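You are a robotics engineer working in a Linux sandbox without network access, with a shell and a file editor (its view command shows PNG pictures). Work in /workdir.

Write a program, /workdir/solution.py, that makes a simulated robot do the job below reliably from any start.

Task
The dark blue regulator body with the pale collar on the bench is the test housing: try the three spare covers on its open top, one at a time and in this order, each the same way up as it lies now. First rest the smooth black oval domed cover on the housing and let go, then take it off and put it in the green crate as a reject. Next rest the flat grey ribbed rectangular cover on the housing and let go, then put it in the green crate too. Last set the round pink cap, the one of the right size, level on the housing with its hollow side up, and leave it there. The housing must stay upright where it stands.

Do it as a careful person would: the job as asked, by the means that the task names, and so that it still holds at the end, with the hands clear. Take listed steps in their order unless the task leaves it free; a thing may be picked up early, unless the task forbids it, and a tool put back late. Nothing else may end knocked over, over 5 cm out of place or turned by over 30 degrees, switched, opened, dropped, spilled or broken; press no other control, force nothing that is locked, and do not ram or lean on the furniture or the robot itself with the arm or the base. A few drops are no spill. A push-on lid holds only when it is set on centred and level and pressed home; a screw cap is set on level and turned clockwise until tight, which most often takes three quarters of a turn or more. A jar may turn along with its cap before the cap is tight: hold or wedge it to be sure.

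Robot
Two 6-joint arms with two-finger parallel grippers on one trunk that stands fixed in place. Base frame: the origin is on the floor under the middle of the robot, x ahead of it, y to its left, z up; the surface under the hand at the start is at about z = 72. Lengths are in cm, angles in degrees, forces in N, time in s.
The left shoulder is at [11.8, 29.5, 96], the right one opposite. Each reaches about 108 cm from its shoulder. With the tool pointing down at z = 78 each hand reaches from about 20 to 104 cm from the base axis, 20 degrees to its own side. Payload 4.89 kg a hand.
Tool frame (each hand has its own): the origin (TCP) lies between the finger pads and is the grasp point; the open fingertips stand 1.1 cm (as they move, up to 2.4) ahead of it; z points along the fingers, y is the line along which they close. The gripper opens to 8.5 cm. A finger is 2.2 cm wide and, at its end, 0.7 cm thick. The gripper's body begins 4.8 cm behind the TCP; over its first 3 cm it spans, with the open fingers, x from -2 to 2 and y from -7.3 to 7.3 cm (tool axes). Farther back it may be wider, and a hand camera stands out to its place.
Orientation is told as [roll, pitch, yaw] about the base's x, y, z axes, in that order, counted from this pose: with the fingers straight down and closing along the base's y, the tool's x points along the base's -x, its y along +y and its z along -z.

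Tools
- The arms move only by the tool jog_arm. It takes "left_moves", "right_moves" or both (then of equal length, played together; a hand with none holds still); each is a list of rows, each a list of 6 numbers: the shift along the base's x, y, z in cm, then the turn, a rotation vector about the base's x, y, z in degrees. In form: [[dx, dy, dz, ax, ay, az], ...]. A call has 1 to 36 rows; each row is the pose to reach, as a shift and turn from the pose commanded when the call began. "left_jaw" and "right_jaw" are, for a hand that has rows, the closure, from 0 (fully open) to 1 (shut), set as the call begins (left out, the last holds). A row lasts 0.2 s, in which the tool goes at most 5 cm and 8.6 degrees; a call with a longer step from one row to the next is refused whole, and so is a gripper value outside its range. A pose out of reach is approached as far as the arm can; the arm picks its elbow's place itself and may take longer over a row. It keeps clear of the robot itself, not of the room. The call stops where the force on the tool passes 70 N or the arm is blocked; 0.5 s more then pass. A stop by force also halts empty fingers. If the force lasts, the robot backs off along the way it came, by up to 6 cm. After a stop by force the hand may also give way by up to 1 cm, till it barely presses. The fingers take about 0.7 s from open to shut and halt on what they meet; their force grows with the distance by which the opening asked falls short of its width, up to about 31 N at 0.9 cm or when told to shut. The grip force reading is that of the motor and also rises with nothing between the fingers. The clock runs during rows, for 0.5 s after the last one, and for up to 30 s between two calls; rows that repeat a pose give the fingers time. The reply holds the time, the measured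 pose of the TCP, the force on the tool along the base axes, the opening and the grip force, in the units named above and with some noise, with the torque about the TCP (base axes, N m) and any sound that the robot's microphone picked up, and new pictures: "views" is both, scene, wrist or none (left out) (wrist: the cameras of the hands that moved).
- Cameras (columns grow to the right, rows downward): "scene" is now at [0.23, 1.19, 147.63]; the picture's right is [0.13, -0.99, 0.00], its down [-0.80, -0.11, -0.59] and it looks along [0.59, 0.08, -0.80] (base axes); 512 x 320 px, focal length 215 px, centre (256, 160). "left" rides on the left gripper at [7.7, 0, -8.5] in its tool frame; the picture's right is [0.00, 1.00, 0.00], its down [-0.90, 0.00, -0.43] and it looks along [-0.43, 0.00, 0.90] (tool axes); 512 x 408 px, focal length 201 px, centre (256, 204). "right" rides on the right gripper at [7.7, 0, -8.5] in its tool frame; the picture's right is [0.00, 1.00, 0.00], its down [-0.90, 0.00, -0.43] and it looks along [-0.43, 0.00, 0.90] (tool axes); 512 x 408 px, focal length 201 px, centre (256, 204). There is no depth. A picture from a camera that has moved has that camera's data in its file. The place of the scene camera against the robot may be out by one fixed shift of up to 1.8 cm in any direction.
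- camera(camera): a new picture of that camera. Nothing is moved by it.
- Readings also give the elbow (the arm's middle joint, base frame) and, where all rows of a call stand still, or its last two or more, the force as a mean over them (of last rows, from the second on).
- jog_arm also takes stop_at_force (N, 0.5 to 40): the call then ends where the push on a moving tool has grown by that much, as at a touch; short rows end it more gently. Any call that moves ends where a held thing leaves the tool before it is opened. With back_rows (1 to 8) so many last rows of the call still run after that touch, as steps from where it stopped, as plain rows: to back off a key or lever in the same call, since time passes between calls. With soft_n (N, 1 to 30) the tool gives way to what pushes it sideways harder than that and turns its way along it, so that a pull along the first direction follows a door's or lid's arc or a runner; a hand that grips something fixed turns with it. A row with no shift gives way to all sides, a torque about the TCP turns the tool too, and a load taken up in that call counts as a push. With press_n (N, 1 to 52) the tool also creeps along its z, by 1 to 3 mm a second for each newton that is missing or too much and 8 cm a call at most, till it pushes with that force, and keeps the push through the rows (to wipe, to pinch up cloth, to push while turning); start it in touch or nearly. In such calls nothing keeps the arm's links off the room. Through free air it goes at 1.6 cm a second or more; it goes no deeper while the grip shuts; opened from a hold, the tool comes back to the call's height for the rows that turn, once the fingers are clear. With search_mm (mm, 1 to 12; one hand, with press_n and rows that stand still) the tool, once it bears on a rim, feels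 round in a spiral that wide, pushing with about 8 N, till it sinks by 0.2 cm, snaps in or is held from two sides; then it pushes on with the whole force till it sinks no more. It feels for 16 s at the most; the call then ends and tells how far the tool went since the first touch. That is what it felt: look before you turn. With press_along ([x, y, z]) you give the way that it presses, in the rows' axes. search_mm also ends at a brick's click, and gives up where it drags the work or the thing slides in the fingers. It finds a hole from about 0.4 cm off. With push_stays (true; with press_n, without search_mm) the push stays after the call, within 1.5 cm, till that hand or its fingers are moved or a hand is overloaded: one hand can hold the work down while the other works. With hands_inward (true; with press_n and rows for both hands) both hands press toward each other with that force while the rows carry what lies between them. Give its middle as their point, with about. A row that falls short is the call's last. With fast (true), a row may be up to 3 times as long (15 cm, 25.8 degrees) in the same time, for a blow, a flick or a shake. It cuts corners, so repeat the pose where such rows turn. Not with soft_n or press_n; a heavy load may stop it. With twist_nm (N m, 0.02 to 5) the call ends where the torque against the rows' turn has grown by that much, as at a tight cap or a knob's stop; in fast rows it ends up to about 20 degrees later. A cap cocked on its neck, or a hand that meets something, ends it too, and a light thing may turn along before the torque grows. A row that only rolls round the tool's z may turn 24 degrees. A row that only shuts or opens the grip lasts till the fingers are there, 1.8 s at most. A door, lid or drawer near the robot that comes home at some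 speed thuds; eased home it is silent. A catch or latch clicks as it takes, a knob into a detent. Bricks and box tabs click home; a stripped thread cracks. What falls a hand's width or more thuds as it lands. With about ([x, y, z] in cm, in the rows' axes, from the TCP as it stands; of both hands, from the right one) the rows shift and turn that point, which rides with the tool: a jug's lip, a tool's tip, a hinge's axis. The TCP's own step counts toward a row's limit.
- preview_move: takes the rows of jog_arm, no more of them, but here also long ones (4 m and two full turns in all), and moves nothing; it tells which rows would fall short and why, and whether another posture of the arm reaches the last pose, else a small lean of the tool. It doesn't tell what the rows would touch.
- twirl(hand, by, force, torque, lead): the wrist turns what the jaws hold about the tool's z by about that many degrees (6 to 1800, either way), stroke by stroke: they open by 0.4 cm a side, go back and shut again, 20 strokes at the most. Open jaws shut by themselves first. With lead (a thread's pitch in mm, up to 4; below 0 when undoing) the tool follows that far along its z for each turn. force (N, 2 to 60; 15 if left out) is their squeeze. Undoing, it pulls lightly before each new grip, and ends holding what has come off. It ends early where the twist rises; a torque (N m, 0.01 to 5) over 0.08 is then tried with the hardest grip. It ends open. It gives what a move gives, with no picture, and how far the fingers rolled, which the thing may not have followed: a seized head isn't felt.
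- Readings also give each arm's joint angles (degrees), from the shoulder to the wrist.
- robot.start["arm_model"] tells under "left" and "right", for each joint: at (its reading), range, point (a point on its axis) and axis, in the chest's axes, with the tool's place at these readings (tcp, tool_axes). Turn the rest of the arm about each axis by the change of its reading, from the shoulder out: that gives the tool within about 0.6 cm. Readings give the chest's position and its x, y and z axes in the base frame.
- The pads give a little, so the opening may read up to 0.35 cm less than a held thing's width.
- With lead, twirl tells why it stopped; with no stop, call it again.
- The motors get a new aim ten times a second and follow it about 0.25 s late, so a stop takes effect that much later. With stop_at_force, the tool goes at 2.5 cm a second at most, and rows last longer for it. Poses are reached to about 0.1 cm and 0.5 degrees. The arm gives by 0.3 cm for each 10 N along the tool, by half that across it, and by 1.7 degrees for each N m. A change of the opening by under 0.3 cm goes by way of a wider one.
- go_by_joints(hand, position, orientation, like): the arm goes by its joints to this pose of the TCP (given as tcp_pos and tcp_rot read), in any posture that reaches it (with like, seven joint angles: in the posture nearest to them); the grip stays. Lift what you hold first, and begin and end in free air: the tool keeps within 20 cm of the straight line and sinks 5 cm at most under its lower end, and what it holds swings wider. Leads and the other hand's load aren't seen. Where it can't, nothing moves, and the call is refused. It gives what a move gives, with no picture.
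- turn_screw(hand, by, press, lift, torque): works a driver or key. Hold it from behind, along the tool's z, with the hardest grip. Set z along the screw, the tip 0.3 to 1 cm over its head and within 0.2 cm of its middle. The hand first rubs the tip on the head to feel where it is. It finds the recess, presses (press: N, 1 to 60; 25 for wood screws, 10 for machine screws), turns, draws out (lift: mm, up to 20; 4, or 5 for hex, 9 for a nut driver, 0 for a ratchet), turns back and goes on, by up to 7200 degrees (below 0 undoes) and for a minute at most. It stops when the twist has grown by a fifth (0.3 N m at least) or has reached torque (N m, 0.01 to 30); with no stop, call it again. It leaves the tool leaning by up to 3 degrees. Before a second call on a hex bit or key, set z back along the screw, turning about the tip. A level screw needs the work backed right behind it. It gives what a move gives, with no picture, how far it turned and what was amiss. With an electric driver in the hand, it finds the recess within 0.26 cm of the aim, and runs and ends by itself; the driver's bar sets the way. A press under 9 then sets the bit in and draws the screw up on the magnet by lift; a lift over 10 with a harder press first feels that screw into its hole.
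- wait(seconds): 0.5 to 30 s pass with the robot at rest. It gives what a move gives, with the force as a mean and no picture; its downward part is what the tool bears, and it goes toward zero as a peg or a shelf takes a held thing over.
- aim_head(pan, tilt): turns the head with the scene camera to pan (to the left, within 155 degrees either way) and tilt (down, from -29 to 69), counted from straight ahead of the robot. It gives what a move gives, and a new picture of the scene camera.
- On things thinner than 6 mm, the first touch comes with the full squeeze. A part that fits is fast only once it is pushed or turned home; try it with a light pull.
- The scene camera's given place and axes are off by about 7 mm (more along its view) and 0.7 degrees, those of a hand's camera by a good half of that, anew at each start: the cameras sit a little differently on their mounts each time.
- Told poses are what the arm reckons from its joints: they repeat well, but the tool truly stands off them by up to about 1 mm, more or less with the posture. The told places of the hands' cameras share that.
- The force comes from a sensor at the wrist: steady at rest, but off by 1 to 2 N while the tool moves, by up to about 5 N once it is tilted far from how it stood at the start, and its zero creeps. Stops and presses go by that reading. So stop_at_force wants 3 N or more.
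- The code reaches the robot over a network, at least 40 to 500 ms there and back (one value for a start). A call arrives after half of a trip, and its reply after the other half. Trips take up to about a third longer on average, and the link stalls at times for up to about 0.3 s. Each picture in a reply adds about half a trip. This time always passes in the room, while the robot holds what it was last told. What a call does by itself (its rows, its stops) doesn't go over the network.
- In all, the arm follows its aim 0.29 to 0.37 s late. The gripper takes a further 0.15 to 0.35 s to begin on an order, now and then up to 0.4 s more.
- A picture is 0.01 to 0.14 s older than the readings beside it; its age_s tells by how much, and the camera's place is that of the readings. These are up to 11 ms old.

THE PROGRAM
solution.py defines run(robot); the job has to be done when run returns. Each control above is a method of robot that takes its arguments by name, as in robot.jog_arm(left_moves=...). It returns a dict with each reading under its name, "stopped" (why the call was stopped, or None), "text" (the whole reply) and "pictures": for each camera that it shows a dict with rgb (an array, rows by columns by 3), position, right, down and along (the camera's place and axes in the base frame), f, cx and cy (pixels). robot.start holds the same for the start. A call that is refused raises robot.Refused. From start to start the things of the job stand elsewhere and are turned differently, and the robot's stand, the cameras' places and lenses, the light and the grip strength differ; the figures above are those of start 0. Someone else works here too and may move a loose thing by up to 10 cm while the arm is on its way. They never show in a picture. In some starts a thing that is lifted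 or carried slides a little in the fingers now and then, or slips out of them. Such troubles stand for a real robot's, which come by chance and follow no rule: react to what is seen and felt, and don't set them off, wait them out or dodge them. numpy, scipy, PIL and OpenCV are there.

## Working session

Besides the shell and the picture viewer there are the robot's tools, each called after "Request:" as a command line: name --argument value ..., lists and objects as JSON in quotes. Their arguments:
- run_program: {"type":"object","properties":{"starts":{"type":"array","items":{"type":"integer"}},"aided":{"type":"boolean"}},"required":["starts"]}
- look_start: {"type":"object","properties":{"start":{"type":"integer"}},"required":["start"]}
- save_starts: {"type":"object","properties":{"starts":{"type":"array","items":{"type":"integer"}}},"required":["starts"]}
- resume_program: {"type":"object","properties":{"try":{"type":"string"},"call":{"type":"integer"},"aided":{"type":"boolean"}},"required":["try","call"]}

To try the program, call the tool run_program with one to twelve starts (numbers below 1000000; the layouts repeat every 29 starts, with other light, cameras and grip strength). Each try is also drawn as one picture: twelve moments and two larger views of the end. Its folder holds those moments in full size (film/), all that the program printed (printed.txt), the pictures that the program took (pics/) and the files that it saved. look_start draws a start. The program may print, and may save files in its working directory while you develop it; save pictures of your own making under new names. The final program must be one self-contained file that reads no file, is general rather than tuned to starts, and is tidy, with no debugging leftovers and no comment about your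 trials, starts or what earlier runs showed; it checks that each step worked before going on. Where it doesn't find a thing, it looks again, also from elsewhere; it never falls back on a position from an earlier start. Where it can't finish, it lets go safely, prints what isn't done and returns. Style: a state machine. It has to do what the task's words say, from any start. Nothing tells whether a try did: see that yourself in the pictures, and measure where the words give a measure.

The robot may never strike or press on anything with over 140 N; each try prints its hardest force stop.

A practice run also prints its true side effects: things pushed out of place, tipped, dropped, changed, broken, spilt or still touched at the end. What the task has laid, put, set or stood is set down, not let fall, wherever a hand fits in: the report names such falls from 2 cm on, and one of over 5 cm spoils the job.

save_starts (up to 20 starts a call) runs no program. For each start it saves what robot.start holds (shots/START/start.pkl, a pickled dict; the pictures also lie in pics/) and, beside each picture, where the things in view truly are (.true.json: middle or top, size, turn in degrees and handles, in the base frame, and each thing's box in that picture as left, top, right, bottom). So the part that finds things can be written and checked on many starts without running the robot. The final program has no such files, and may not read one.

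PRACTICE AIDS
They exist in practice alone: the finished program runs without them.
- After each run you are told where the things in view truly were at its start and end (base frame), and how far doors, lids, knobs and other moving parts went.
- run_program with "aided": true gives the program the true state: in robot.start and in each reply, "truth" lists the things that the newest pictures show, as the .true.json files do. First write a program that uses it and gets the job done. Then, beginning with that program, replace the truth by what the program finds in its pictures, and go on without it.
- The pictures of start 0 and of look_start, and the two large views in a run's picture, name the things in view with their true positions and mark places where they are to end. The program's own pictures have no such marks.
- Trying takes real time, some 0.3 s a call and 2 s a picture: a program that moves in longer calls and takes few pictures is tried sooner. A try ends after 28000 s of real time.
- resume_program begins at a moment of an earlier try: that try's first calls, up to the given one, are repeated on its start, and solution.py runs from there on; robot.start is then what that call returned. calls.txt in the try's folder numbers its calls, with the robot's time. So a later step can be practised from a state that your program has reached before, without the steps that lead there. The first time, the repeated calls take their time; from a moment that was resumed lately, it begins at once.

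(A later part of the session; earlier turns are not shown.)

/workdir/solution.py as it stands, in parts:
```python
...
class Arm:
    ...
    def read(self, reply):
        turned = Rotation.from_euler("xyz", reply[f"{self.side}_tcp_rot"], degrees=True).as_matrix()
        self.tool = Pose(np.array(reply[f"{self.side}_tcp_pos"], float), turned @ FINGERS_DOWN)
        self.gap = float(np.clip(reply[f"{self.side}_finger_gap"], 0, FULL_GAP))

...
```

Request:
run_program --starts '[131,132,133,134,135,136,137,138,152,157,141,139]'

```text
start 131: the program ran to its end; ended at 337 s after 184 calls; force stops 0; side effects: none; picture: runs/030_start131/film.png
truly, at the start (base frame, cm): domed plastic cover middle [45.1, 11.4, 73.4], turned 126.0 degrees; regulator body middle [86.4, 17.2, 74.6], turned -100.0 degrees; crate plastic top [40.5, -24.1, 73.2], turned -90.0 degrees; ribbed plastic cover middle [61.0, 13.0, 72.6], turned -90.0 degrees; bottle cap middle [45.3, 34.2, 72.8], turned 67.0 degrees; green crate middle [40.5, -24.1, 80.5], turned -90.0 degrees
truly, at the end (base frame, cm): domed plastic cover middle [43.6, -18.2, 74.6], turned 121.0 degrees; regulator body middle [86.4, 17.2, 74.6], turned -99.0 degrees; crate plastic top [40.5, -24.1, 73.2], turned -90.0 degrees; ribbed plastic cover middle [43.3, -30.1, 73.4], turned -90.0 degrees; bottle cap middle [86.5, 17.2, 77.7], turned 98.0 degrees; trodden yellow sack middle [68.9, 27.7, 72.2], turned -90.0 degrees; plastic ring middle [72.4, 12.8, 72.8], turned -96.0 degrees; threaded plastic ring middle [79.0, 22.0, 74.1], turned -1.0 degrees; plastic cap middle [77.0, 27.6, 73.2], turned 146.0 degrees; threaded plastic ring middle [79.6, 29.2, 74.3], turned 3.0 degrees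; plastic collar middle [86.4, 17.2, 76.2], turned -99.0 degrees; club hammer middle [66.7, 2.0, 73.9], turned -93.0 degrees; valve spindle middle [87.7, 25.2, 73.2], turned -89.0 degrees; small pawl middle [81.5, 9.3, 72.2], turned 57.0 degrees; threaded plastic ring middle [83.8, 27.3, 73.0], turned -92.0 degrees; hex nut middle [84.6, 13.6, 72.3], turned -62.0 degrees
truly, parts that move: orange regulator knob turns from 0 (shut) to 90 (open) degrees: 0 at the start, 0 to 0 on the way, 0 at the end; red regulator knob turns from 0 (shut) to 90 (open) degrees: -0 at the start, -0 to -0 on the way, -0 at the end; pliers handle turns from 0 (shut) to 28 (open) degrees: 0 at the start, 0 to 0 on the way, 0 at the end
Done: both rejects were tried and are in the crate, and the pink cap is on the housing.

start 132: the program ran to its end; ended at 284 s after 185 calls; force stops 0; side effects: none; picture: runs/030_start132/film.png
truly, at the start (base frame, cm): domed plastic cover middle [42.8, 13.4, 73.4], turned 120.0 degrees; regulator body middle [81.4, 12.2, 74.6], turned -100.0 degrees; crate plastic top [35.5, -29.1, 73.2], turned -90.0 degrees; ribbed plastic cover middle [59.4, 7.9, 72.6], turned -168.0 degrees; bottle cap middle [40.4, 32.3, 72.8], turned 4.0 degrees
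truly, at the end (base frame, cm): domed plastic cover middle [38.4, -23.0, 74.6], turned 121.0 degrees; regulator body middle [81.4, 12.2, 74.6], turned -99.0 degrees; crate plastic top [35.5, -29.1, 73.2], turned -90.0 degrees; ribbed plastic cover middle [38.5, -35.0, 73.4], turned 90.0 degrees; bottle cap middle [81.5, 12.2, 77.7], turned 78.0 degrees; trodden yellow sack middle [63.9, 22.7, 72.2], turned -90.0 degrees; threaded plastic ring middle [74.0, 17.0, 74.1], turned -1.0 degrees; threaded plastic ring middle [74.6, 24.2, 74.3], turned 3.0 degrees; plastic cap middle [72.0, 22.6, 73.2], turned 146.0 degrees; plastic ring middle [67.4, 7.8, 72.8], turned -96.0 degrees; plastic collar middle [81.4, 12.2, 76.2], turned -99.0 degrees; valve spindle middle [82.7, 20.2, 73.2], turned -89.0 degrees; rubber diaphragm middle [76.8, 28.7, 73.6], turned -81.0 degrees; plastic collar middle [79.2, 26.3, 74.0], turned -96.0 degrees; threaded plastic ring middle [78.8, 22.3, 73.0], turned -92.0 degrees; brass nipple middle [74.0, 31.9, 72.9], turned 6.0 degrees
truly, parts that move: orange regulator knob turns from 0 (shut) to 90 (open) degrees: 0 at the start, 0 to 0 on the way, 0 at the end; red regulator knob turns from 0 (shut) to 90 (open) degrees: -0 at the start, -0 to -0 on the way, -0 at the end; pliers handle turns from 0 (shut) to 28 (open) degrees: 0 at the start, 0 to 0 on the way, 0 at the end
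Done: both rejects were tried and are in the crate, and the pink cap is on the housing.

start 133: the program ran to its end; ended at 317 s after 194 calls; force stops 0; side effects: none; picture: runs/030_start133/film.png
truly, at the start (base frame, cm): domed plastic cover middle [50.5, 9.1, 73.4], turned -59.0 degrees; regulator body middle [91.4, 17.2, 74.6], turned -100.0 degrees; crate plastic top [45.5, -24.1, 73.2], turned -90.0 degrees; ribbed plastic cover middle [66.0, 13.0, 72.6], turned -90.0 degrees; bottle cap middle [55.8, 23.0, 72.8], turned -90.0 degrees; green crate middle [45.5, -24.1, 80.5], turned -90.0 degrees
truly, at the end (base frame, cm): domed plastic cover middle [48.6, -17.8, 74.6], turned -57.0 degrees; regulator body middle [91.4, 17.2, 74.6], turned -100.0 degrees; crate plastic top [45.5, -24.1, 73.2], turned -90.0 degrees; ribbed plastic cover middle [48.6, -30.1, 73.4], turned -90.0 degrees; bottle cap middle [91.5, 17.1, 77.7], turned -120.0 degrees; trodden yellow sack middle [73.9, 27.7, 72.2], turned -90.0 degrees; plastic ring middle [77.4, 12.8, 72.8], turned -96.0 degrees; threaded plastic ring middle [84.0, 22.0, 74.1], turned -1.0 degrees; plastic cap middle [82.0, 27.5, 73.2], turned 146.0 degrees; cap nut middle [79.6, 3.7, 72.7], turned -79.0 degrees; threaded plastic ring middle [84.6, 29.2, 74.3], turned 2.0 degrees; club hammer middle [71.7, 2.0, 73.9], turned -93.0 degrees; plastic collar middle [91.4, 17.2, 76.2], turned -100.0 degrees; valve spindle middle [92.7, 25.2, 73.2], turned -89.0 degrees; small pawl middle [86.5, 9.2, 72.2], turned 57.0 degrees; threaded plastic ring middle [88.8, 27.3, 73.0], turned -92.0 degrees
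truly, parts that move: red regulator knob turns from 0 (shut) to 90 (open) degrees: -0 at the start, -0 to -0 on the way, -0 at the end; pliers handle turns from 0 (shut) to 28 (open) degrees: 0 at the start, 0 to 0 on the way, 0 at the end
Done: both rejects were tried and are in the crate, and the pink cap is on the housing.

start 134: the program ran to its end; ended at 365 s after 216 calls; force stops 0; side effects: none; picture: runs/030_start134/film.png
truly, at the start (base frame, cm): domed plastic cover middle [40.6, 8.2, 73.4], turned 119.0 degrees; regulator body middle [81.4, 17.2, 74.6], turned -100.0 degrees; crate plastic top [35.5, -24.1, 73.2], turned -90.0 degrees; ribbed plastic cover middle [59.1, 15.2, 72.6], turned -131.0 degrees; bottle cap middle [47.6, 38.7, 72.8], turned 30.0 degrees; yellow sack end middle [66.7, -9.9, 72.2], turned -90.0 degrees; broken plastic housing middle [64.9, -22.0, 73.4], turned 156.0 degrees; club hammer middle [61.7, 2.0, 73.9], turned -93.0 degrees; green crate middle [35.5, -24.1, 80.5], turned -90.0 degrees; plastic chip middle [70.2, -18.7, 72.9], turned -87.0 degrees; cold chisel middle [73.8, -11.6, 73.1], turned -99.0 degrees; cap nut middle [69.6, 3.7, 72.7], turned -79.0 degrees; pipe bush middle [76.3, -3.4, 73.6], turned -77.0 degrees; black sandal middle [75.4, 57.6, 75.6], turned 68.0 degrees; zinc shard middle [76.0, 2.7, 73.0], turned -87.0 degrees; plastic chip middle [78.1, -6.7, 72.3], turned -77.0 degrees
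truly, at the end (base frame, cm): domed plastic cover middle [38.5, -17.7, 74.6], turned 122.0 degrees; regulator body middle [81.4, 17.2, 74.6], turned -99.0 degrees; crate plastic top [35.5, -24.1, 73.2], turned -90.0 degrees; ribbed plastic cover middle [38.6, -29.9, 73.4], turned 90.0 degrees; bottle cap middle [81.4, 17.2, 77.7], turned 105.0 degrees; plastic ring middle [67.8, 12.0, 72.9], turned -96.0 degrees; threaded plastic ring middle [74.0, 22.0, 74.1], turned -1.0 degrees; trodden yellow sack middle [63.9, 27.7, 72.2], turned -90.0 degrees; plastic collar middle [81.4, 17.2, 76.2], turned -99.0 degrees; plastic cap middle [72.0, 27.6, 73.2], turned 146.0 degrees; threaded plastic ring middle [74.6, 29.2, 74.3], turned 3.0 degrees; club hammer middle [61.7, 2.0, 73.9], turned -93.0 degrees; valve spindle middle [82.7, 25.2, 73.2], turned -89.0 degrees; small pawl middle [76.5, 9.3, 72.2], turned 57.0 degrees; threaded plastic ring middle [78.8, 27.3, 73.0], turned -92.0 degrees; hex nut middle [79.6, 13.6, 72.3], turned -62.0 degrees
truly, parts that move: red regulator knob turns from 0 (shut) to 90 (open) degrees: -0 at the start, -0 to -0 on the way, -0 at the end; pliers handle turns from 0 (shut) to 28 (open) degrees: 0 at the start, 0 to 0 on the way, 0 at the end
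Setback in TRY_ON: it slipped out of the fingers
Done: both rejects were tried and are in the crate, and the pink cap is on the housing.

start 135: the program ran to its end; ended at 347 s after 186 calls; force stops 0; side effects: none; picture: runs/030_start135/film.png
truly, at the start (base frame, cm): domed plastic cover middle [41.6, 6.3, 73.4], turned -172.0 degrees; regulator body middle [81.4, 17.2, 74.6], turned -100.0 degrees; crate plastic top [35.5, -24.1, 73.2], turned -90.0 degrees; ribbed plastic cover middle [59.9, 15.5, 72.6], turned -101.0 degrees; bottle cap middle [40.8, 22.3, 72.8], turned -113.0 degrees; green crate middle [35.5, -24.1, 80.5], turned -90.0 degrees; trodden yellow sack middle [63.9, 27.7, 72.2], turned -90.0 degrees
truly, at the end (base frame, cm): domed plastic cover middle [38.3, -18.4, 74.6], turned -103.0 degrees; regulator body middle [81.4, 17.2, 74.6], turned -99.0 degrees; crate plastic top [35.5, -24.1, 73.2], turned -90.0 degrees; ribbed plastic cover middle [38.2, -30.0, 73.4], turned -90.0 degrees; bottle cap middle [81.4, 17.2, 77.7], turned -143.0 degrees; plastic ring middle [67.4, 12.8, 72.8], turned -96.0 degrees; threaded plastic ring middle [74.0, 22.0, 74.1], turned -1.0 degrees; trodden yellow sack middle [63.9, 27.7, 72.2], turned -90.0 degrees; plastic collar middle [81.4, 17.2, 76.2], turned -99.0 degrees; plastic cap middle [72.0, 27.6, 73.2], turned 146.0 degrees; threaded plastic ring middle [74.6, 29.2, 74.3], turned 3.0 degrees; club hammer middle [61.7, 2.0, 73.9], turned -93.0 degrees; valve spindle middle [82.7, 25.2, 73.2], turned -89.0 degrees; small pawl middle [76.5, 9.3, 72.2], turned 57.0 degrees; threaded plastic ring middle [78.8, 27.3, 73.0], turned -92.0 degrees; hex nut middle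 [79.6, 13.6, 72.3], turned -62.0 degrees
truly, parts that move: orange regulator knob turns from 0 (shut) to 90 (open) degrees: 0 at the start, 0 to 0 on the way, 0 at the end; red regulator knob turns from 0 (shut) to 90 (open) degrees: -0 at the start, -0 to -0 on the way, -0 at the end; pliers handle turns from 0 (shut) to 28 (open) degrees: 0 at the start, 0 to 0 on the way, 0 at the end
Done: both rejects were tried and are in the crate, and the pink cap is on the housing.

start 136: the program ran to its end; ended at 318 s after 185 calls; force stops 0; side effects: none; picture: runs/030_start136/film.png
truly, at the start (base frame, cm): domed plastic cover middle [45.5, 10.2, 73.4], turned 108.0 degrees; regulator body middle [86.4, 22.2, 74.6], turned -100.0 degrees; crate plastic top [40.5, -19.1, 73.2], turned -90.0 degrees; ribbed plastic cover middle [61.0, 18.0, 72.6], turned -90.0 degrees; bottle cap middle [49.9, 40.9, 72.8], turned 153.0 degrees; green crate middle [40.5, -19.1, 80.5], turned -90.0 degrees; yellow sack end middle [71.7, -4.9, 72.2], turned -90.0 degrees; broken plastic housing middle [69.9, -17.0, 73.4], turned 156.0 degrees; open cream sack middle [50.7, 77.5, 81.6], turned -90.0 degrees; plastic chip middle [75.2, -13.8, 72.9], turned -87.0 degrees; club hammer middle [66.7, 7.0, 73.9], turned -93.0 degrees; cold chisel middle [78.8, -6.6, 73.1], turned -99.0 degrees
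truly, at the end (base frame, cm): domed plastic cover middle [43.5, -13.1, 74.6], turned -153.0 degrees; regulator body middle [86.4, 22.2, 74.6], turned -100.0 degrees; crate plastic top [40.5, -19.1, 73.2], turned -90.0 degrees; ribbed plastic cover middle [43.5, -25.0, 73.4], turned -90.0 degrees; bottle cap middle [86.5, 22.2, 77.7], turned -161.0 degrees; plastic ring middle [72.4, 17.8, 72.8], turned -96.0 degrees; trodden yellow sack middle [68.9, 32.7, 72.2], turned -90.0 degrees; club hammer middle [66.7, 7.0, 73.9], turned -93.0 degrees; threaded plastic ring middle [79.0, 27.0, 74.1], turned -1.0 degrees; plastic collar middle [86.4, 22.2, 76.2], turned -100.0 degrees; plastic cap middle [77.0, 32.5, 73.2], turned 146.0 degrees; small pawl middle [81.5, 14.2, 72.2], turned 57.0 degrees; zinc shard middle [81.0, 7.7, 73.0], turned -87.0 degrees; threaded plastic ring middle [79.6, 34.2, 74.3], turned 2.0 degrees; hex nut middle [84.6, 18.5, 72.3], turned -62.0 degrees; valve spindle middle [87.7, 30.2, 73.2], turned -89.0 degrees
truly, parts that move: orange regulator knob turns from 0 (shut) to 90 (open) degrees: 0 at the start, 0 to 0 on the way, 0 at the end; red regulator knob turns from 0 (shut) to 90 (open) degrees: -0 at the start, -0 to -0 on the way, -0 at the end
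Done: both rejects were tried and are in the crate, and the pink cap is on the housing.

start 137: the program ran to its end; ended at 339 s after 185 calls; force stops 0; side effects: none; picture: runs/030_start137/film.png
truly, at the start (base frame, cm): domed plastic cover middle [41.1, 10.9, 73.4], turned 87.0 degrees; regulator body middle [81.4, 17.2, 74.6], turned -100.0 degrees; crate plastic top [35.5, -24.1, 73.2], turned -90.0 degrees; ribbed plastic cover middle [56.2, 13.9, 72.6], turned 127.0 degrees; bottle cap middle [48.0, 22.6, 72.8], turned -153.0 degrees; green crate middle [35.5, -24.1, 80.5], turned -90.0 degrees; broken plastic housing middle [64.9, -22.0, 73.4], turned 156.0 degrees; yellow sack end middle [66.7, -9.9, 72.2], turned -90.0 degrees; plastic chip middle [70.2, -18.7, 72.9], turned -86.0 degrees; cold chisel middle [73.8, -11.6, 73.1], turned -99.0 degrees; club hammer middle [61.7, 2.0, 73.9], turned -93.0 degrees; grey sack end middle [70.3, -29.1, 72.2], turned -90.0 degrees
truly, at the end (base frame, cm): domed plastic cover middle [38.7, -18.2, 74.6], turned 91.0 degrees; regulator body middle [81.4, 17.2, 74.6], turned -99.0 degrees; crate plastic top [35.5, -24.1, 73.2], turned -90.0 degrees; ribbed plastic cover middle [37.8, -30.3, 73.4], turned 90.0 degrees; bottle cap middle [81.4, 17.2, 77.7], turned 177.0 degrees; plastic ring middle [67.4, 12.8, 72.8], turned -96.0 degrees; threaded plastic ring middle [74.0, 22.0, 74.1], turned -1.0 degrees; trodden yellow sack middle [63.9, 27.7, 72.2], turned -90.0 degrees; plastic collar middle [81.4, 17.2, 76.2], turned -99.0 degrees; plastic cap middle [72.0, 27.6, 73.2], turned 146.0 degrees; threaded plastic ring middle [74.6, 29.2, 74.3], turned 3.0 degrees; club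 hammer middle [61.7, 2.0, 73.9], turned -93.0 degrees; valve spindle middle [82.7, 25.2, 73.2], turned -89.0 degrees; small pawl middle [76.5, 9.3, 72.2], turned 57.0 degrees; threaded plastic ring middle [78.8, 27.3, 73.0], turned -92.0 degrees; hex nut middle [79.6, 13.6, 72.3], turned -62.0 degrees
truly, parts that move: red regulator knob turns from 0 (shut) to 90 (open) degrees: -0 at the start, -0 to -0 on the way, -0 at the end
Done: both rejects were tried and are in the crate, and the pink cap is on the housing.

start 138: the program ran to its end; ended at 326 s after 208 calls; force stops 0; side effects: none; picture: runs/030_start138/film.png
truly, at the start (base frame, cm): domed plastic cover middle [44.7, 23.3, 73.4], turned -11.0 degrees; regulator body middle [86.4, 22.2, 74.6], turned -100.0 degrees; crate plastic top [40.5, -19.1, 73.2], turned -90.0 degrees; ribbed plastic cover middle [60.3, 20.4, 72.6], turned -85.0 degrees; bottle cap middle [51.8, 37.3, 72.8], turned 101.0 degrees; open cream sack middle [50.7, 77.5, 81.6], turned -90.0 degrees; green crate middle [40.5, -19.1, 80.5], turned -90.0 degrees
truly, at the end (base frame, cm): domed plastic cover middle [43.8, -13.1, 74.6], turned 28.0 degrees; regulator body middle [86.4, 22.2, 74.6], turned -99.0 degrees; crate plastic top [40.5, -19.1, 73.2], turned -90.0 degrees; ribbed plastic cover middle [43.4, -24.9, 73.4], turned -89.0 degrees; bottle cap middle [86.5, 22.2, 77.7], turned 119.0 degrees; plastic ring middle [72.4, 17.8, 72.8], turned -96.0 degrees; trodden yellow sack middle [68.9, 32.7, 72.2], turned -90.0 degrees; club hammer middle [66.7, 7.0, 73.9], turned -93.0 degrees; threaded plastic ring middle [79.0, 27.0, 74.1], turned -1.0 degrees; plastic collar middle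 [86.4, 22.2, 76.2], turned -99.0 degrees; plastic cap middle [77.0, 32.5, 73.2], turned 146.0 degrees; small pawl middle [81.5, 14.2, 72.2], turned 57.0 degrees; zinc shard middle [81.0, 7.7, 73.0], turned -87.0 degrees; threaded plastic ring middle [79.6, 34.2, 74.3], turned 3.0 degrees; hex nut middle [84.6, 18.5, 72.3], turned -62.0 degrees; valve spindle middle [87.7, 30.2, 73.2], turned -89.0 degrees
truly, parts that move: red regulator knob turns from 0 (shut) to 90 (open) degrees: -0 at the start, -0 to -0 on the way, -0 at the end; pliers handle turns from 0 (shut) to 28 (open) degrees: 0 at the start, 0 to 0 on the way, 0 at the end
Setback in PICK: the pink cap was no longer where it had been seen
Done: both rejects were tried and are in the crate, and the pink cap is on the housing.

start 152: the program ran to its end; ended at 373 s after 208 calls; force stops 0; side effects: none; picture: runs/030_start152/film.png
truly, at the start (base frame, cm): domed plastic cover middle [44.1, 19.5, 73.4], turned 49.0 degrees; regulator body middle [81.4, 12.2, 74.6], turned -100.0 degrees; crate plastic top [35.5, -29.1, 73.2], turned -90.0 degrees; ribbed plastic cover middle [55.1, 7.0, 72.6], turned 12.0 degrees; bottle cap middle [46.4, 35.3, 72.8], turned 38.0 degrees; green crate middle [35.5, -29.1, 80.5], turned -90.0 degrees; broken plastic housing middle [64.9, -27.0, 73.4], turned 156.0 degrees
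truly, at the end (base frame, cm): domed plastic cover middle [38.5, -23.0, 74.6], turned 45.0 degrees; regulator body middle [81.4, 12.2, 74.6], turned -99.0 degrees; crate plastic top [35.5, -29.1, 73.2], turned -90.0 degrees; ribbed plastic cover middle [38.5, -35.0, 73.4], turned -89.0 degrees; bottle cap middle [81.4, 12.2, 77.7], turned -48.0 degrees; trodden yellow sack middle [63.9, 22.7, 72.2], turned -90.0 degrees; threaded plastic ring middle [74.0, 17.0, 74.1], turned -1.0 degrees; threaded plastic ring middle [74.6, 24.2, 74.3], turned 3.0 degrees; plastic cap middle [72.0, 22.6, 73.2], turned 146.0 degrees; plastic ring middle [67.4, 7.8, 72.8], turned -96.0 degrees; plastic collar middle [81.4, 12.2, 76.2], turned -99.0 degrees; valve spindle middle [82.7, 20.2, 73.2], turned -89.0 degrees; plastic collar middle [79.2, 26.3, 74.0], turned -96.0 degrees; rubber diaphragm middle [76.8, 28.7, 73.6], turned -81.0 degrees; threaded plastic ring middle [78.8, 22.3, 73.0], turned -92.0 degrees; brass nipple middle [74.0, 31.9, 72.9], turned 6.0 degrees
truly, parts that move: orange regulator knob turns from 0 (shut) to 90 (open) degrees: 0 at the start, 0 to 0 on the way, 0 at the end; red regulator knob turns from 0 (shut) to 90 (open) degrees: -0 at the start, -0 to -0 on the way, -0 at the end; pliers handle turns from 0 (shut) to 28 (open) degrees: 0 at the start, 0 to 0 on the way, 0 at the end
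Setback in PICK: the pink cap was no longer where it had been seen
Done: both rejects were tried and are in the crate, and the pink cap is on the housing.

start 157: the program ran to its end; ended at 371 s after 216 calls; force stops 0; side effects: none; picture: runs/030_start157/film.png
truly, at the start (base frame, cm): domed plastic cover middle [45.8, 7.0, 73.4], turned -25.0 degrees; regulator body middle [86.4, 17.2, 74.6], turned -100.0 degrees; crate plastic top [40.5, -24.1, 73.2], turned -90.0 degrees; ribbed plastic cover middle [63.8, 14.3, 72.6], turned 36.0 degrees; bottle cap middle [51.3, 24.7, 72.8], turned 117.0 degrees; green crate middle [40.5, -24.1, 80.5], turned -90.0 degrees; open cream sack middle [50.7, 72.5, 81.6], turned -90.0 degrees; trodden yellow sack middle [68.9, 27.7, 72.2], turned -90.0 degrees; brass nipple middle [79.0, 36.9, 72.9], turned 6.0 degrees; yellow sack end middle [71.7, -9.9, 72.2], turned -90.0 degrees; broken plastic housing middle [69.9, -22.0, 73.4], turned 156.0 degrees
truly, at the end (base frame, cm): domed plastic cover middle [43.4, -18.1, 74.6], turned 27.0 degrees; regulator body middle [86.4, 17.2, 74.6], turned -99.0 degrees; crate plastic top [40.5, -24.1, 73.2], turned -90.0 degrees; ribbed plastic cover middle [43.4, -30.1, 73.4], turned 90.0 degrees; bottle cap middle [86.3, 17.2, 77.7], turned 132.0 degrees; trodden yellow sack middle [68.9, 27.7, 72.2], turned -90.0 degrees; plastic ring middle [72.4, 12.8, 72.9], turned -96.0 degrees; threaded plastic ring middle [79.0, 22.0, 74.1], turned -1.0 degrees; plastic cap middle [77.0, 27.6, 73.2], turned 146.0 degrees; threaded plastic ring middle [79.6, 29.2, 74.3], turned 3.0 degrees; plastic collar middle [86.4, 17.2, 76.2], turned -99.0 degrees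; club hammer middle [66.7, 2.0, 73.9], turned -93.0 degrees; valve spindle middle [87.7, 25.2, 73.2], turned -89.0 degrees; small pawl middle [81.5, 9.3, 72.2], turned 57.0 degrees; threaded plastic ring middle [83.8, 27.3, 73.0], turned -92.0 degrees; hex nut middle [84.6, 13.6, 72.3], turned -62.0 degrees
truly, parts that move: orange regulator knob turns from 0 (shut) to 90 (open) degrees: 0 at the start, 0 to 0 on the way, 0 at the end; red regulator knob turns from 0 (shut) to 90 (open) degrees: -0 at the start, -0 to -0 on the way, -0 at the end; pliers handle turns from 0 (shut) to 28 (open) degrees: 0 at the start, 0 to 0 on the way, 0 at the end
Setback in TRY_ON: it slipped out of the fingers
Done: both rejects were tried and are in the crate, and the pink cap is on the housing.

start 141: the program ran to its end; ended at 272 s after 186 calls; force stops 0; side effects: none; picture: runs/030_start141/film.png
truly, at the start (base frame, cm): domed plastic cover middle [41.3, 3.4, 73.4], turned 10.0 degrees; regulator body middle [81.4, 17.2, 74.6], turned -100.0 degrees; crate plastic top [35.5, -24.1, 73.2], turned -90.0 degrees; ribbed plastic cover middle [58.4, 13.9, 72.6], turned 68.0 degrees; bottle cap middle [42.0, 26.6, 72.8], turned -178.0 degrees; trodden yellow sack middle [63.9, 27.7, 72.2], turned -90.0 degrees; threaded plastic ring middle [74.6, 29.2, 74.3], turned 3.0 degrees
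truly, at the end (base frame, cm): domed plastic cover middle [38.5, -18.0, 74.6], turned 95.0 degrees; regulator body middle [81.4, 17.2, 74.6], turned -99.0 degrees; crate plastic top [35.5, -24.1, 73.2], turned -90.0 degrees; ribbed plastic cover middle [38.6, -30.1, 73.4], turned -91.0 degrees; bottle cap middle [81.5, 17.2, 77.7], turned -178.0 degrees; plastic ring middle [67.4, 12.8, 72.8], turned -96.0 degrees; threaded plastic ring middle [74.0, 22.0, 74.1], turned -1.0 degrees; trodden yellow sack middle [63.9, 27.7, 72.2], turned -90.0 degrees; plastic collar middle [81.4, 17.2, 76.2], turned -99.0 degrees; plastic cap middle [72.0, 27.5, 73.2], turned 146.0 degrees; threaded plastic ring middle [74.6, 29.2, 74.3], turned 3.0 degrees; club hammer middle [61.7, 2.0, 73.9], turned -93.0 degrees; valve spindle middle [82.7, 25.2, 73.2], turned -89.0 degrees; small pawl middle [76.5, 9.2, 72.2], turned 57.0 degrees; threaded plastic ring middle [78.8, 27.3, 73.0], turned -92.0 degrees; hex nut middle [79.6, 13.5, 72.3], turned -62.0 degrees
truly, parts that move: orange regulator knob turns from 0 (shut) to 90 (open) degrees: 0 at the start, 0 to 0 on the way, 0 at the end; red regulator knob turns from 0 (shut) to 90 (open) degrees: -0 at the start, -0 to -0 on the way, -0 at the end; pliers handle turns from 0 (shut) to 28 (open) degrees: 0 at the start, 0 to 0 on the way, 0 at the end
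Done: both rejects were tried and are in the crate, and the pink cap is on the housing.

start 139: the program ran to its end; ended at 283 s after 187 calls; force stops 0; side effects: none; picture: runs/030_start139/film.png
truly, at the start (base frame, cm): domed plastic cover middle [40.6, 6.6, 73.4], turned -170.0 degrees; regulator body middle [81.4, 17.2, 74.6], turned -100.0 degrees; crate plastic top [35.5, -24.1, 73.2], turned -90.0 degrees; ribbed plastic cover middle [57.9, 12.9, 72.6], turned -4.0 degrees; bottle cap middle [43.0, 35.8, 72.8], turned -77.0 degrees
truly, at the end (base frame, cm): domed plastic cover middle [38.5, -18.2, 74.6], turned -59.0 degrees; regulator body middle [81.4, 17.2, 74.6], turned -100.0 degrees; crate plastic top [35.5, -24.1, 73.2], turned -90.0 degrees; ribbed plastic cover middle [38.2, -29.9, 73.4], turned -90.0 degrees; bottle cap middle [81.5, 17.2, 77.7], turned -61.0 degrees; plastic ring middle [67.4, 12.8, 72.8], turned -96.0 degrees; threaded plastic ring middle [74.0, 22.0, 74.1], turned -1.0 degrees; trodden yellow sack middle [63.9, 27.7, 72.2], turned -90.0 degrees; plastic collar middle [81.4, 17.2, 76.2], turned -100.0 degrees; plastic cap middle [72.0, 27.5, 73.2], turned 146.0 degrees; threaded plastic ring middle [74.6, 29.2, 74.3], turned 3.0 degrees; club hammer middle [61.7, 2.0, 73.9], turned -93.0 degrees; valve spindle middle [82.7, 25.2, 73.2], turned -89.0 degrees; small pawl middle [76.5, 9.2, 72.2], turned 57.0 degrees; threaded plastic ring middle [78.8, 27.3, 73.0], turned -92.0 degrees; hex nut middle [79.6, 13.5, 72.3], turned -62.0 degrees
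truly, parts that move: orange regulator knob turns from 0 (shut) to 90 (open) degrees: 0 at the start, 0 to 0 on the way, 0 at the end; red regulator knob turns from 0 (shut) to 90 (open) degrees: -0 at the start, -0 to -0 on the way, -0 at the end; pliers handle turns from 0 (shut) to 28 (open) degrees: 0 at the start, 0 to 0 on the way, 0 at the end
Done: both rejects were tried and are in the crate, and the pink cap is on the housing.
```

```bash
cd /workdir && md5sum solution.py && cat src/*.py | md5sum && wc -l solution.py && ls -d runs/030_* && python3 dev/check.py runs/030_*
```

```text
88ccfc138c9c62371a50757894119094  solution.py
88ccfc138c9c62371a50757894119094  -
1343 solution.py
runs/030_start131
runs/030_start132
runs/030_start133
runs/030_start134
runs/030_start135
runs/030_start136
runs/030_start137
runs/030_start138
runs/030_start139
runs/030_start141
runs/030_start152
runs/030_start157
runs/030_start131 3
runs/030_start132 3
runs/030_start133 3
runs/030_start134 3
runs/030_start135 3
runs/030_start136 3
runs/030_start137 3
runs/030_start138 3
runs/030_start139 3
runs/030_start141 3
runs/030_start152 3
runs/030_start157 3
```

```bash
cd /workdir && cat dev/check.py
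```

```text
import sys,glob,json,cv2,numpy as np
sys.path.insert(0,'dev'); from mont import mont
ims=[]
for r in sys.argv[1:]:
    calls=[l.split() for l in open(r+'/calls.txt') if l.strip() and l.split()[0].isdigit()]
    cams=[i for i,c in enumerate(calls) if c[3]=='camera']; pics=sorted(glob.glob(r+'/pics/*_left.json'))[1:]
    assert len(cams)==len(pics),(r,len(cams),len(pics))
    J=[json.load(open(p)) for p in pics]
    def tcp(j): 
        d,a=np.array(j['down']),np.array(j['along']); z=-0.43*d+0.9*a; x=-0.9*d-0.43*a; return np.array(j['position'])-7.7*x+8.5*z
    H=tcp(J[-2]); H[2]=77.5; n=0
    for k in range(1,len(J)):
        a,b=tcp(J[k-1]),tcp(J[k])
        if np.hypot(*(a-H)[:2])<2 and np.hypot(*(b-H)[:2])<4.5 and b[2]>a[2]+2 and cams[k]-cams[k-1]>=5 and all(c[3]=='jog_arm' for c in calls[cams[k-1]+1:cams[k]]):
            j=J[k]; d=H-j['position']; u=np.array([d@j['right'],d@j['down']])/(d@j['along'])*j['f']+(j['cx'],j['cy'])
            im=cv2.resize(cv2.getRectSubPix(cv2.imread(pics[k][:-4]+'png'),(150,150),(float(u[0]),float(u[1]+20))),(180,180),interpolation=cv2.INTER_CUBIC)
            cv2.putText(im,f"{r.split('start')[1]} t={float(calls[cams[k]][1]):.0f}",(2,14),0,0.5,(0,0,0),3); cv2.putText(im,f"{r.split('start')[1]} t={float(calls[cams[k]][1]):.0f}",(2,14),0,0.5,(255,255,0),1); ims.append(im); n+=1
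    print(r,n)
mont(ims,'dev/a.png',6,1)
```

View /workdir/dev/a.png

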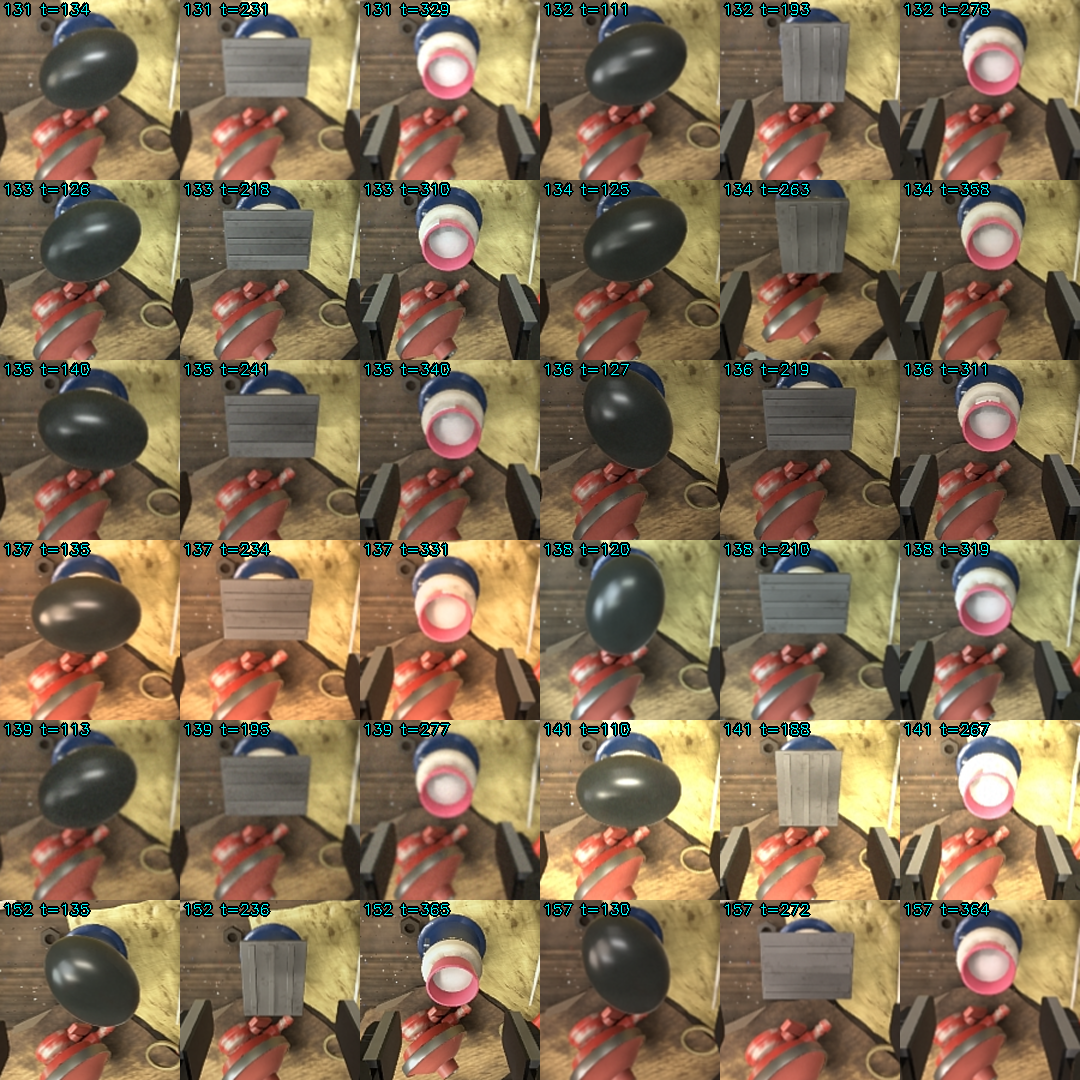

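```bash
cd /workdir && for s in 134 157 138 152; do echo "== $s"; cat runs/030_start$s/printed.txt | head -60; done; ls runs/030_start134; echo; grep -nE "open\(|imwrite|imread|pickle|truth|np\.save|np\.load|import " solution.py; python3 -c "import ast;ast.parse(open('solution.py').read());print('parses')"
```

```text
== 134
Setback in TRY_ON: it slipped out of the fingers
Done: both rejects were tried and are in the crate, and the pink cap is on the housing.
== 157
Setback in TRY_ON: it slipped out of the fingers
Done: both rejects were tried and are in the crate, and the pink cap is on the housing.
== 138
Setback in PICK: the pink cap was no longer where it had been seen
Done: both rejects were tried and are in the crate, and the pink cap is on the housing.
== 152
Setback in PICK: the pink cap was no longer where it had been seen
Done: both rejects were tried and are in the crate, and the pink cap is on the housing.
calls.txt
film
film.png
pics
printed.txt
solution.py

6:import itertools
7:from contextlib import suppress
8:from dataclasses import dataclass, field
9:from enum import Enum, auto
11:import cv2
12:import numpy as np
13:from scipy import ndimage
14:from scipy.optimize import least_squares
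15:from scipy.spatial.transform import Rotation
parses
```

```bash
cd /workdir && for d in runs/030_*; do echo "$d: $(wc -l < $d/printed.txt) lines; last: $(tail -n 1 $d/printed.txt)"; done; grep -ihE "slid|slip|again|lost|short" runs/030_*/printed.txt | sort | uniq -c
```

```text
runs/030_start131: 1 lines; last: Done: both rejects were tried and are in the crate, and the pink cap is on the housing.
runs/030_start132: 1 lines; last: Done: both rejects were tried and are in the crate, and the pink cap is on the housing.
runs/030_start133: 1 lines; last: Done: both rejects were tried and are in the crate, and the pink cap is on the housing.
runs/030_start134: 2 lines; last: Done: both rejects were tried and are in the crate, and the pink cap is on the housing.
runs/030_start135: 1 lines; last: Done: both rejects were tried and are in the crate, and the pink cap is on the housing.
runs/030_start136: 1 lines; last: Done: both rejects were tried and are in the crate, and the pink cap is on the housing.
runs/030_start137: 1 lines; last: Done: both rejects were tried and are in the crate, and the pink cap is on the housing.
runs/030_start138: 2 lines; last: Done: both rejects were tried and are in the crate, and the pink cap is on the housing.
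runs/030_start139: 1 lines; last: Done: both rejects were tried and are in the crate, and the pink cap is on the housing.
runs/030_start141: 1 lines; last: Done: both rejects were tried and are in the crate, and the pink cap is on the housing.
runs/030_start152: 2 lines; last: Done: both rejects were tried and are in the crate, and the pink cap is on the housing.
runs/030_start157: 2 lines; last: Done: both rejects were tried and are in the crate, and the pink cap is on the housing.
      2 Setback in TRY_ON: it slipped out of the fingers
```

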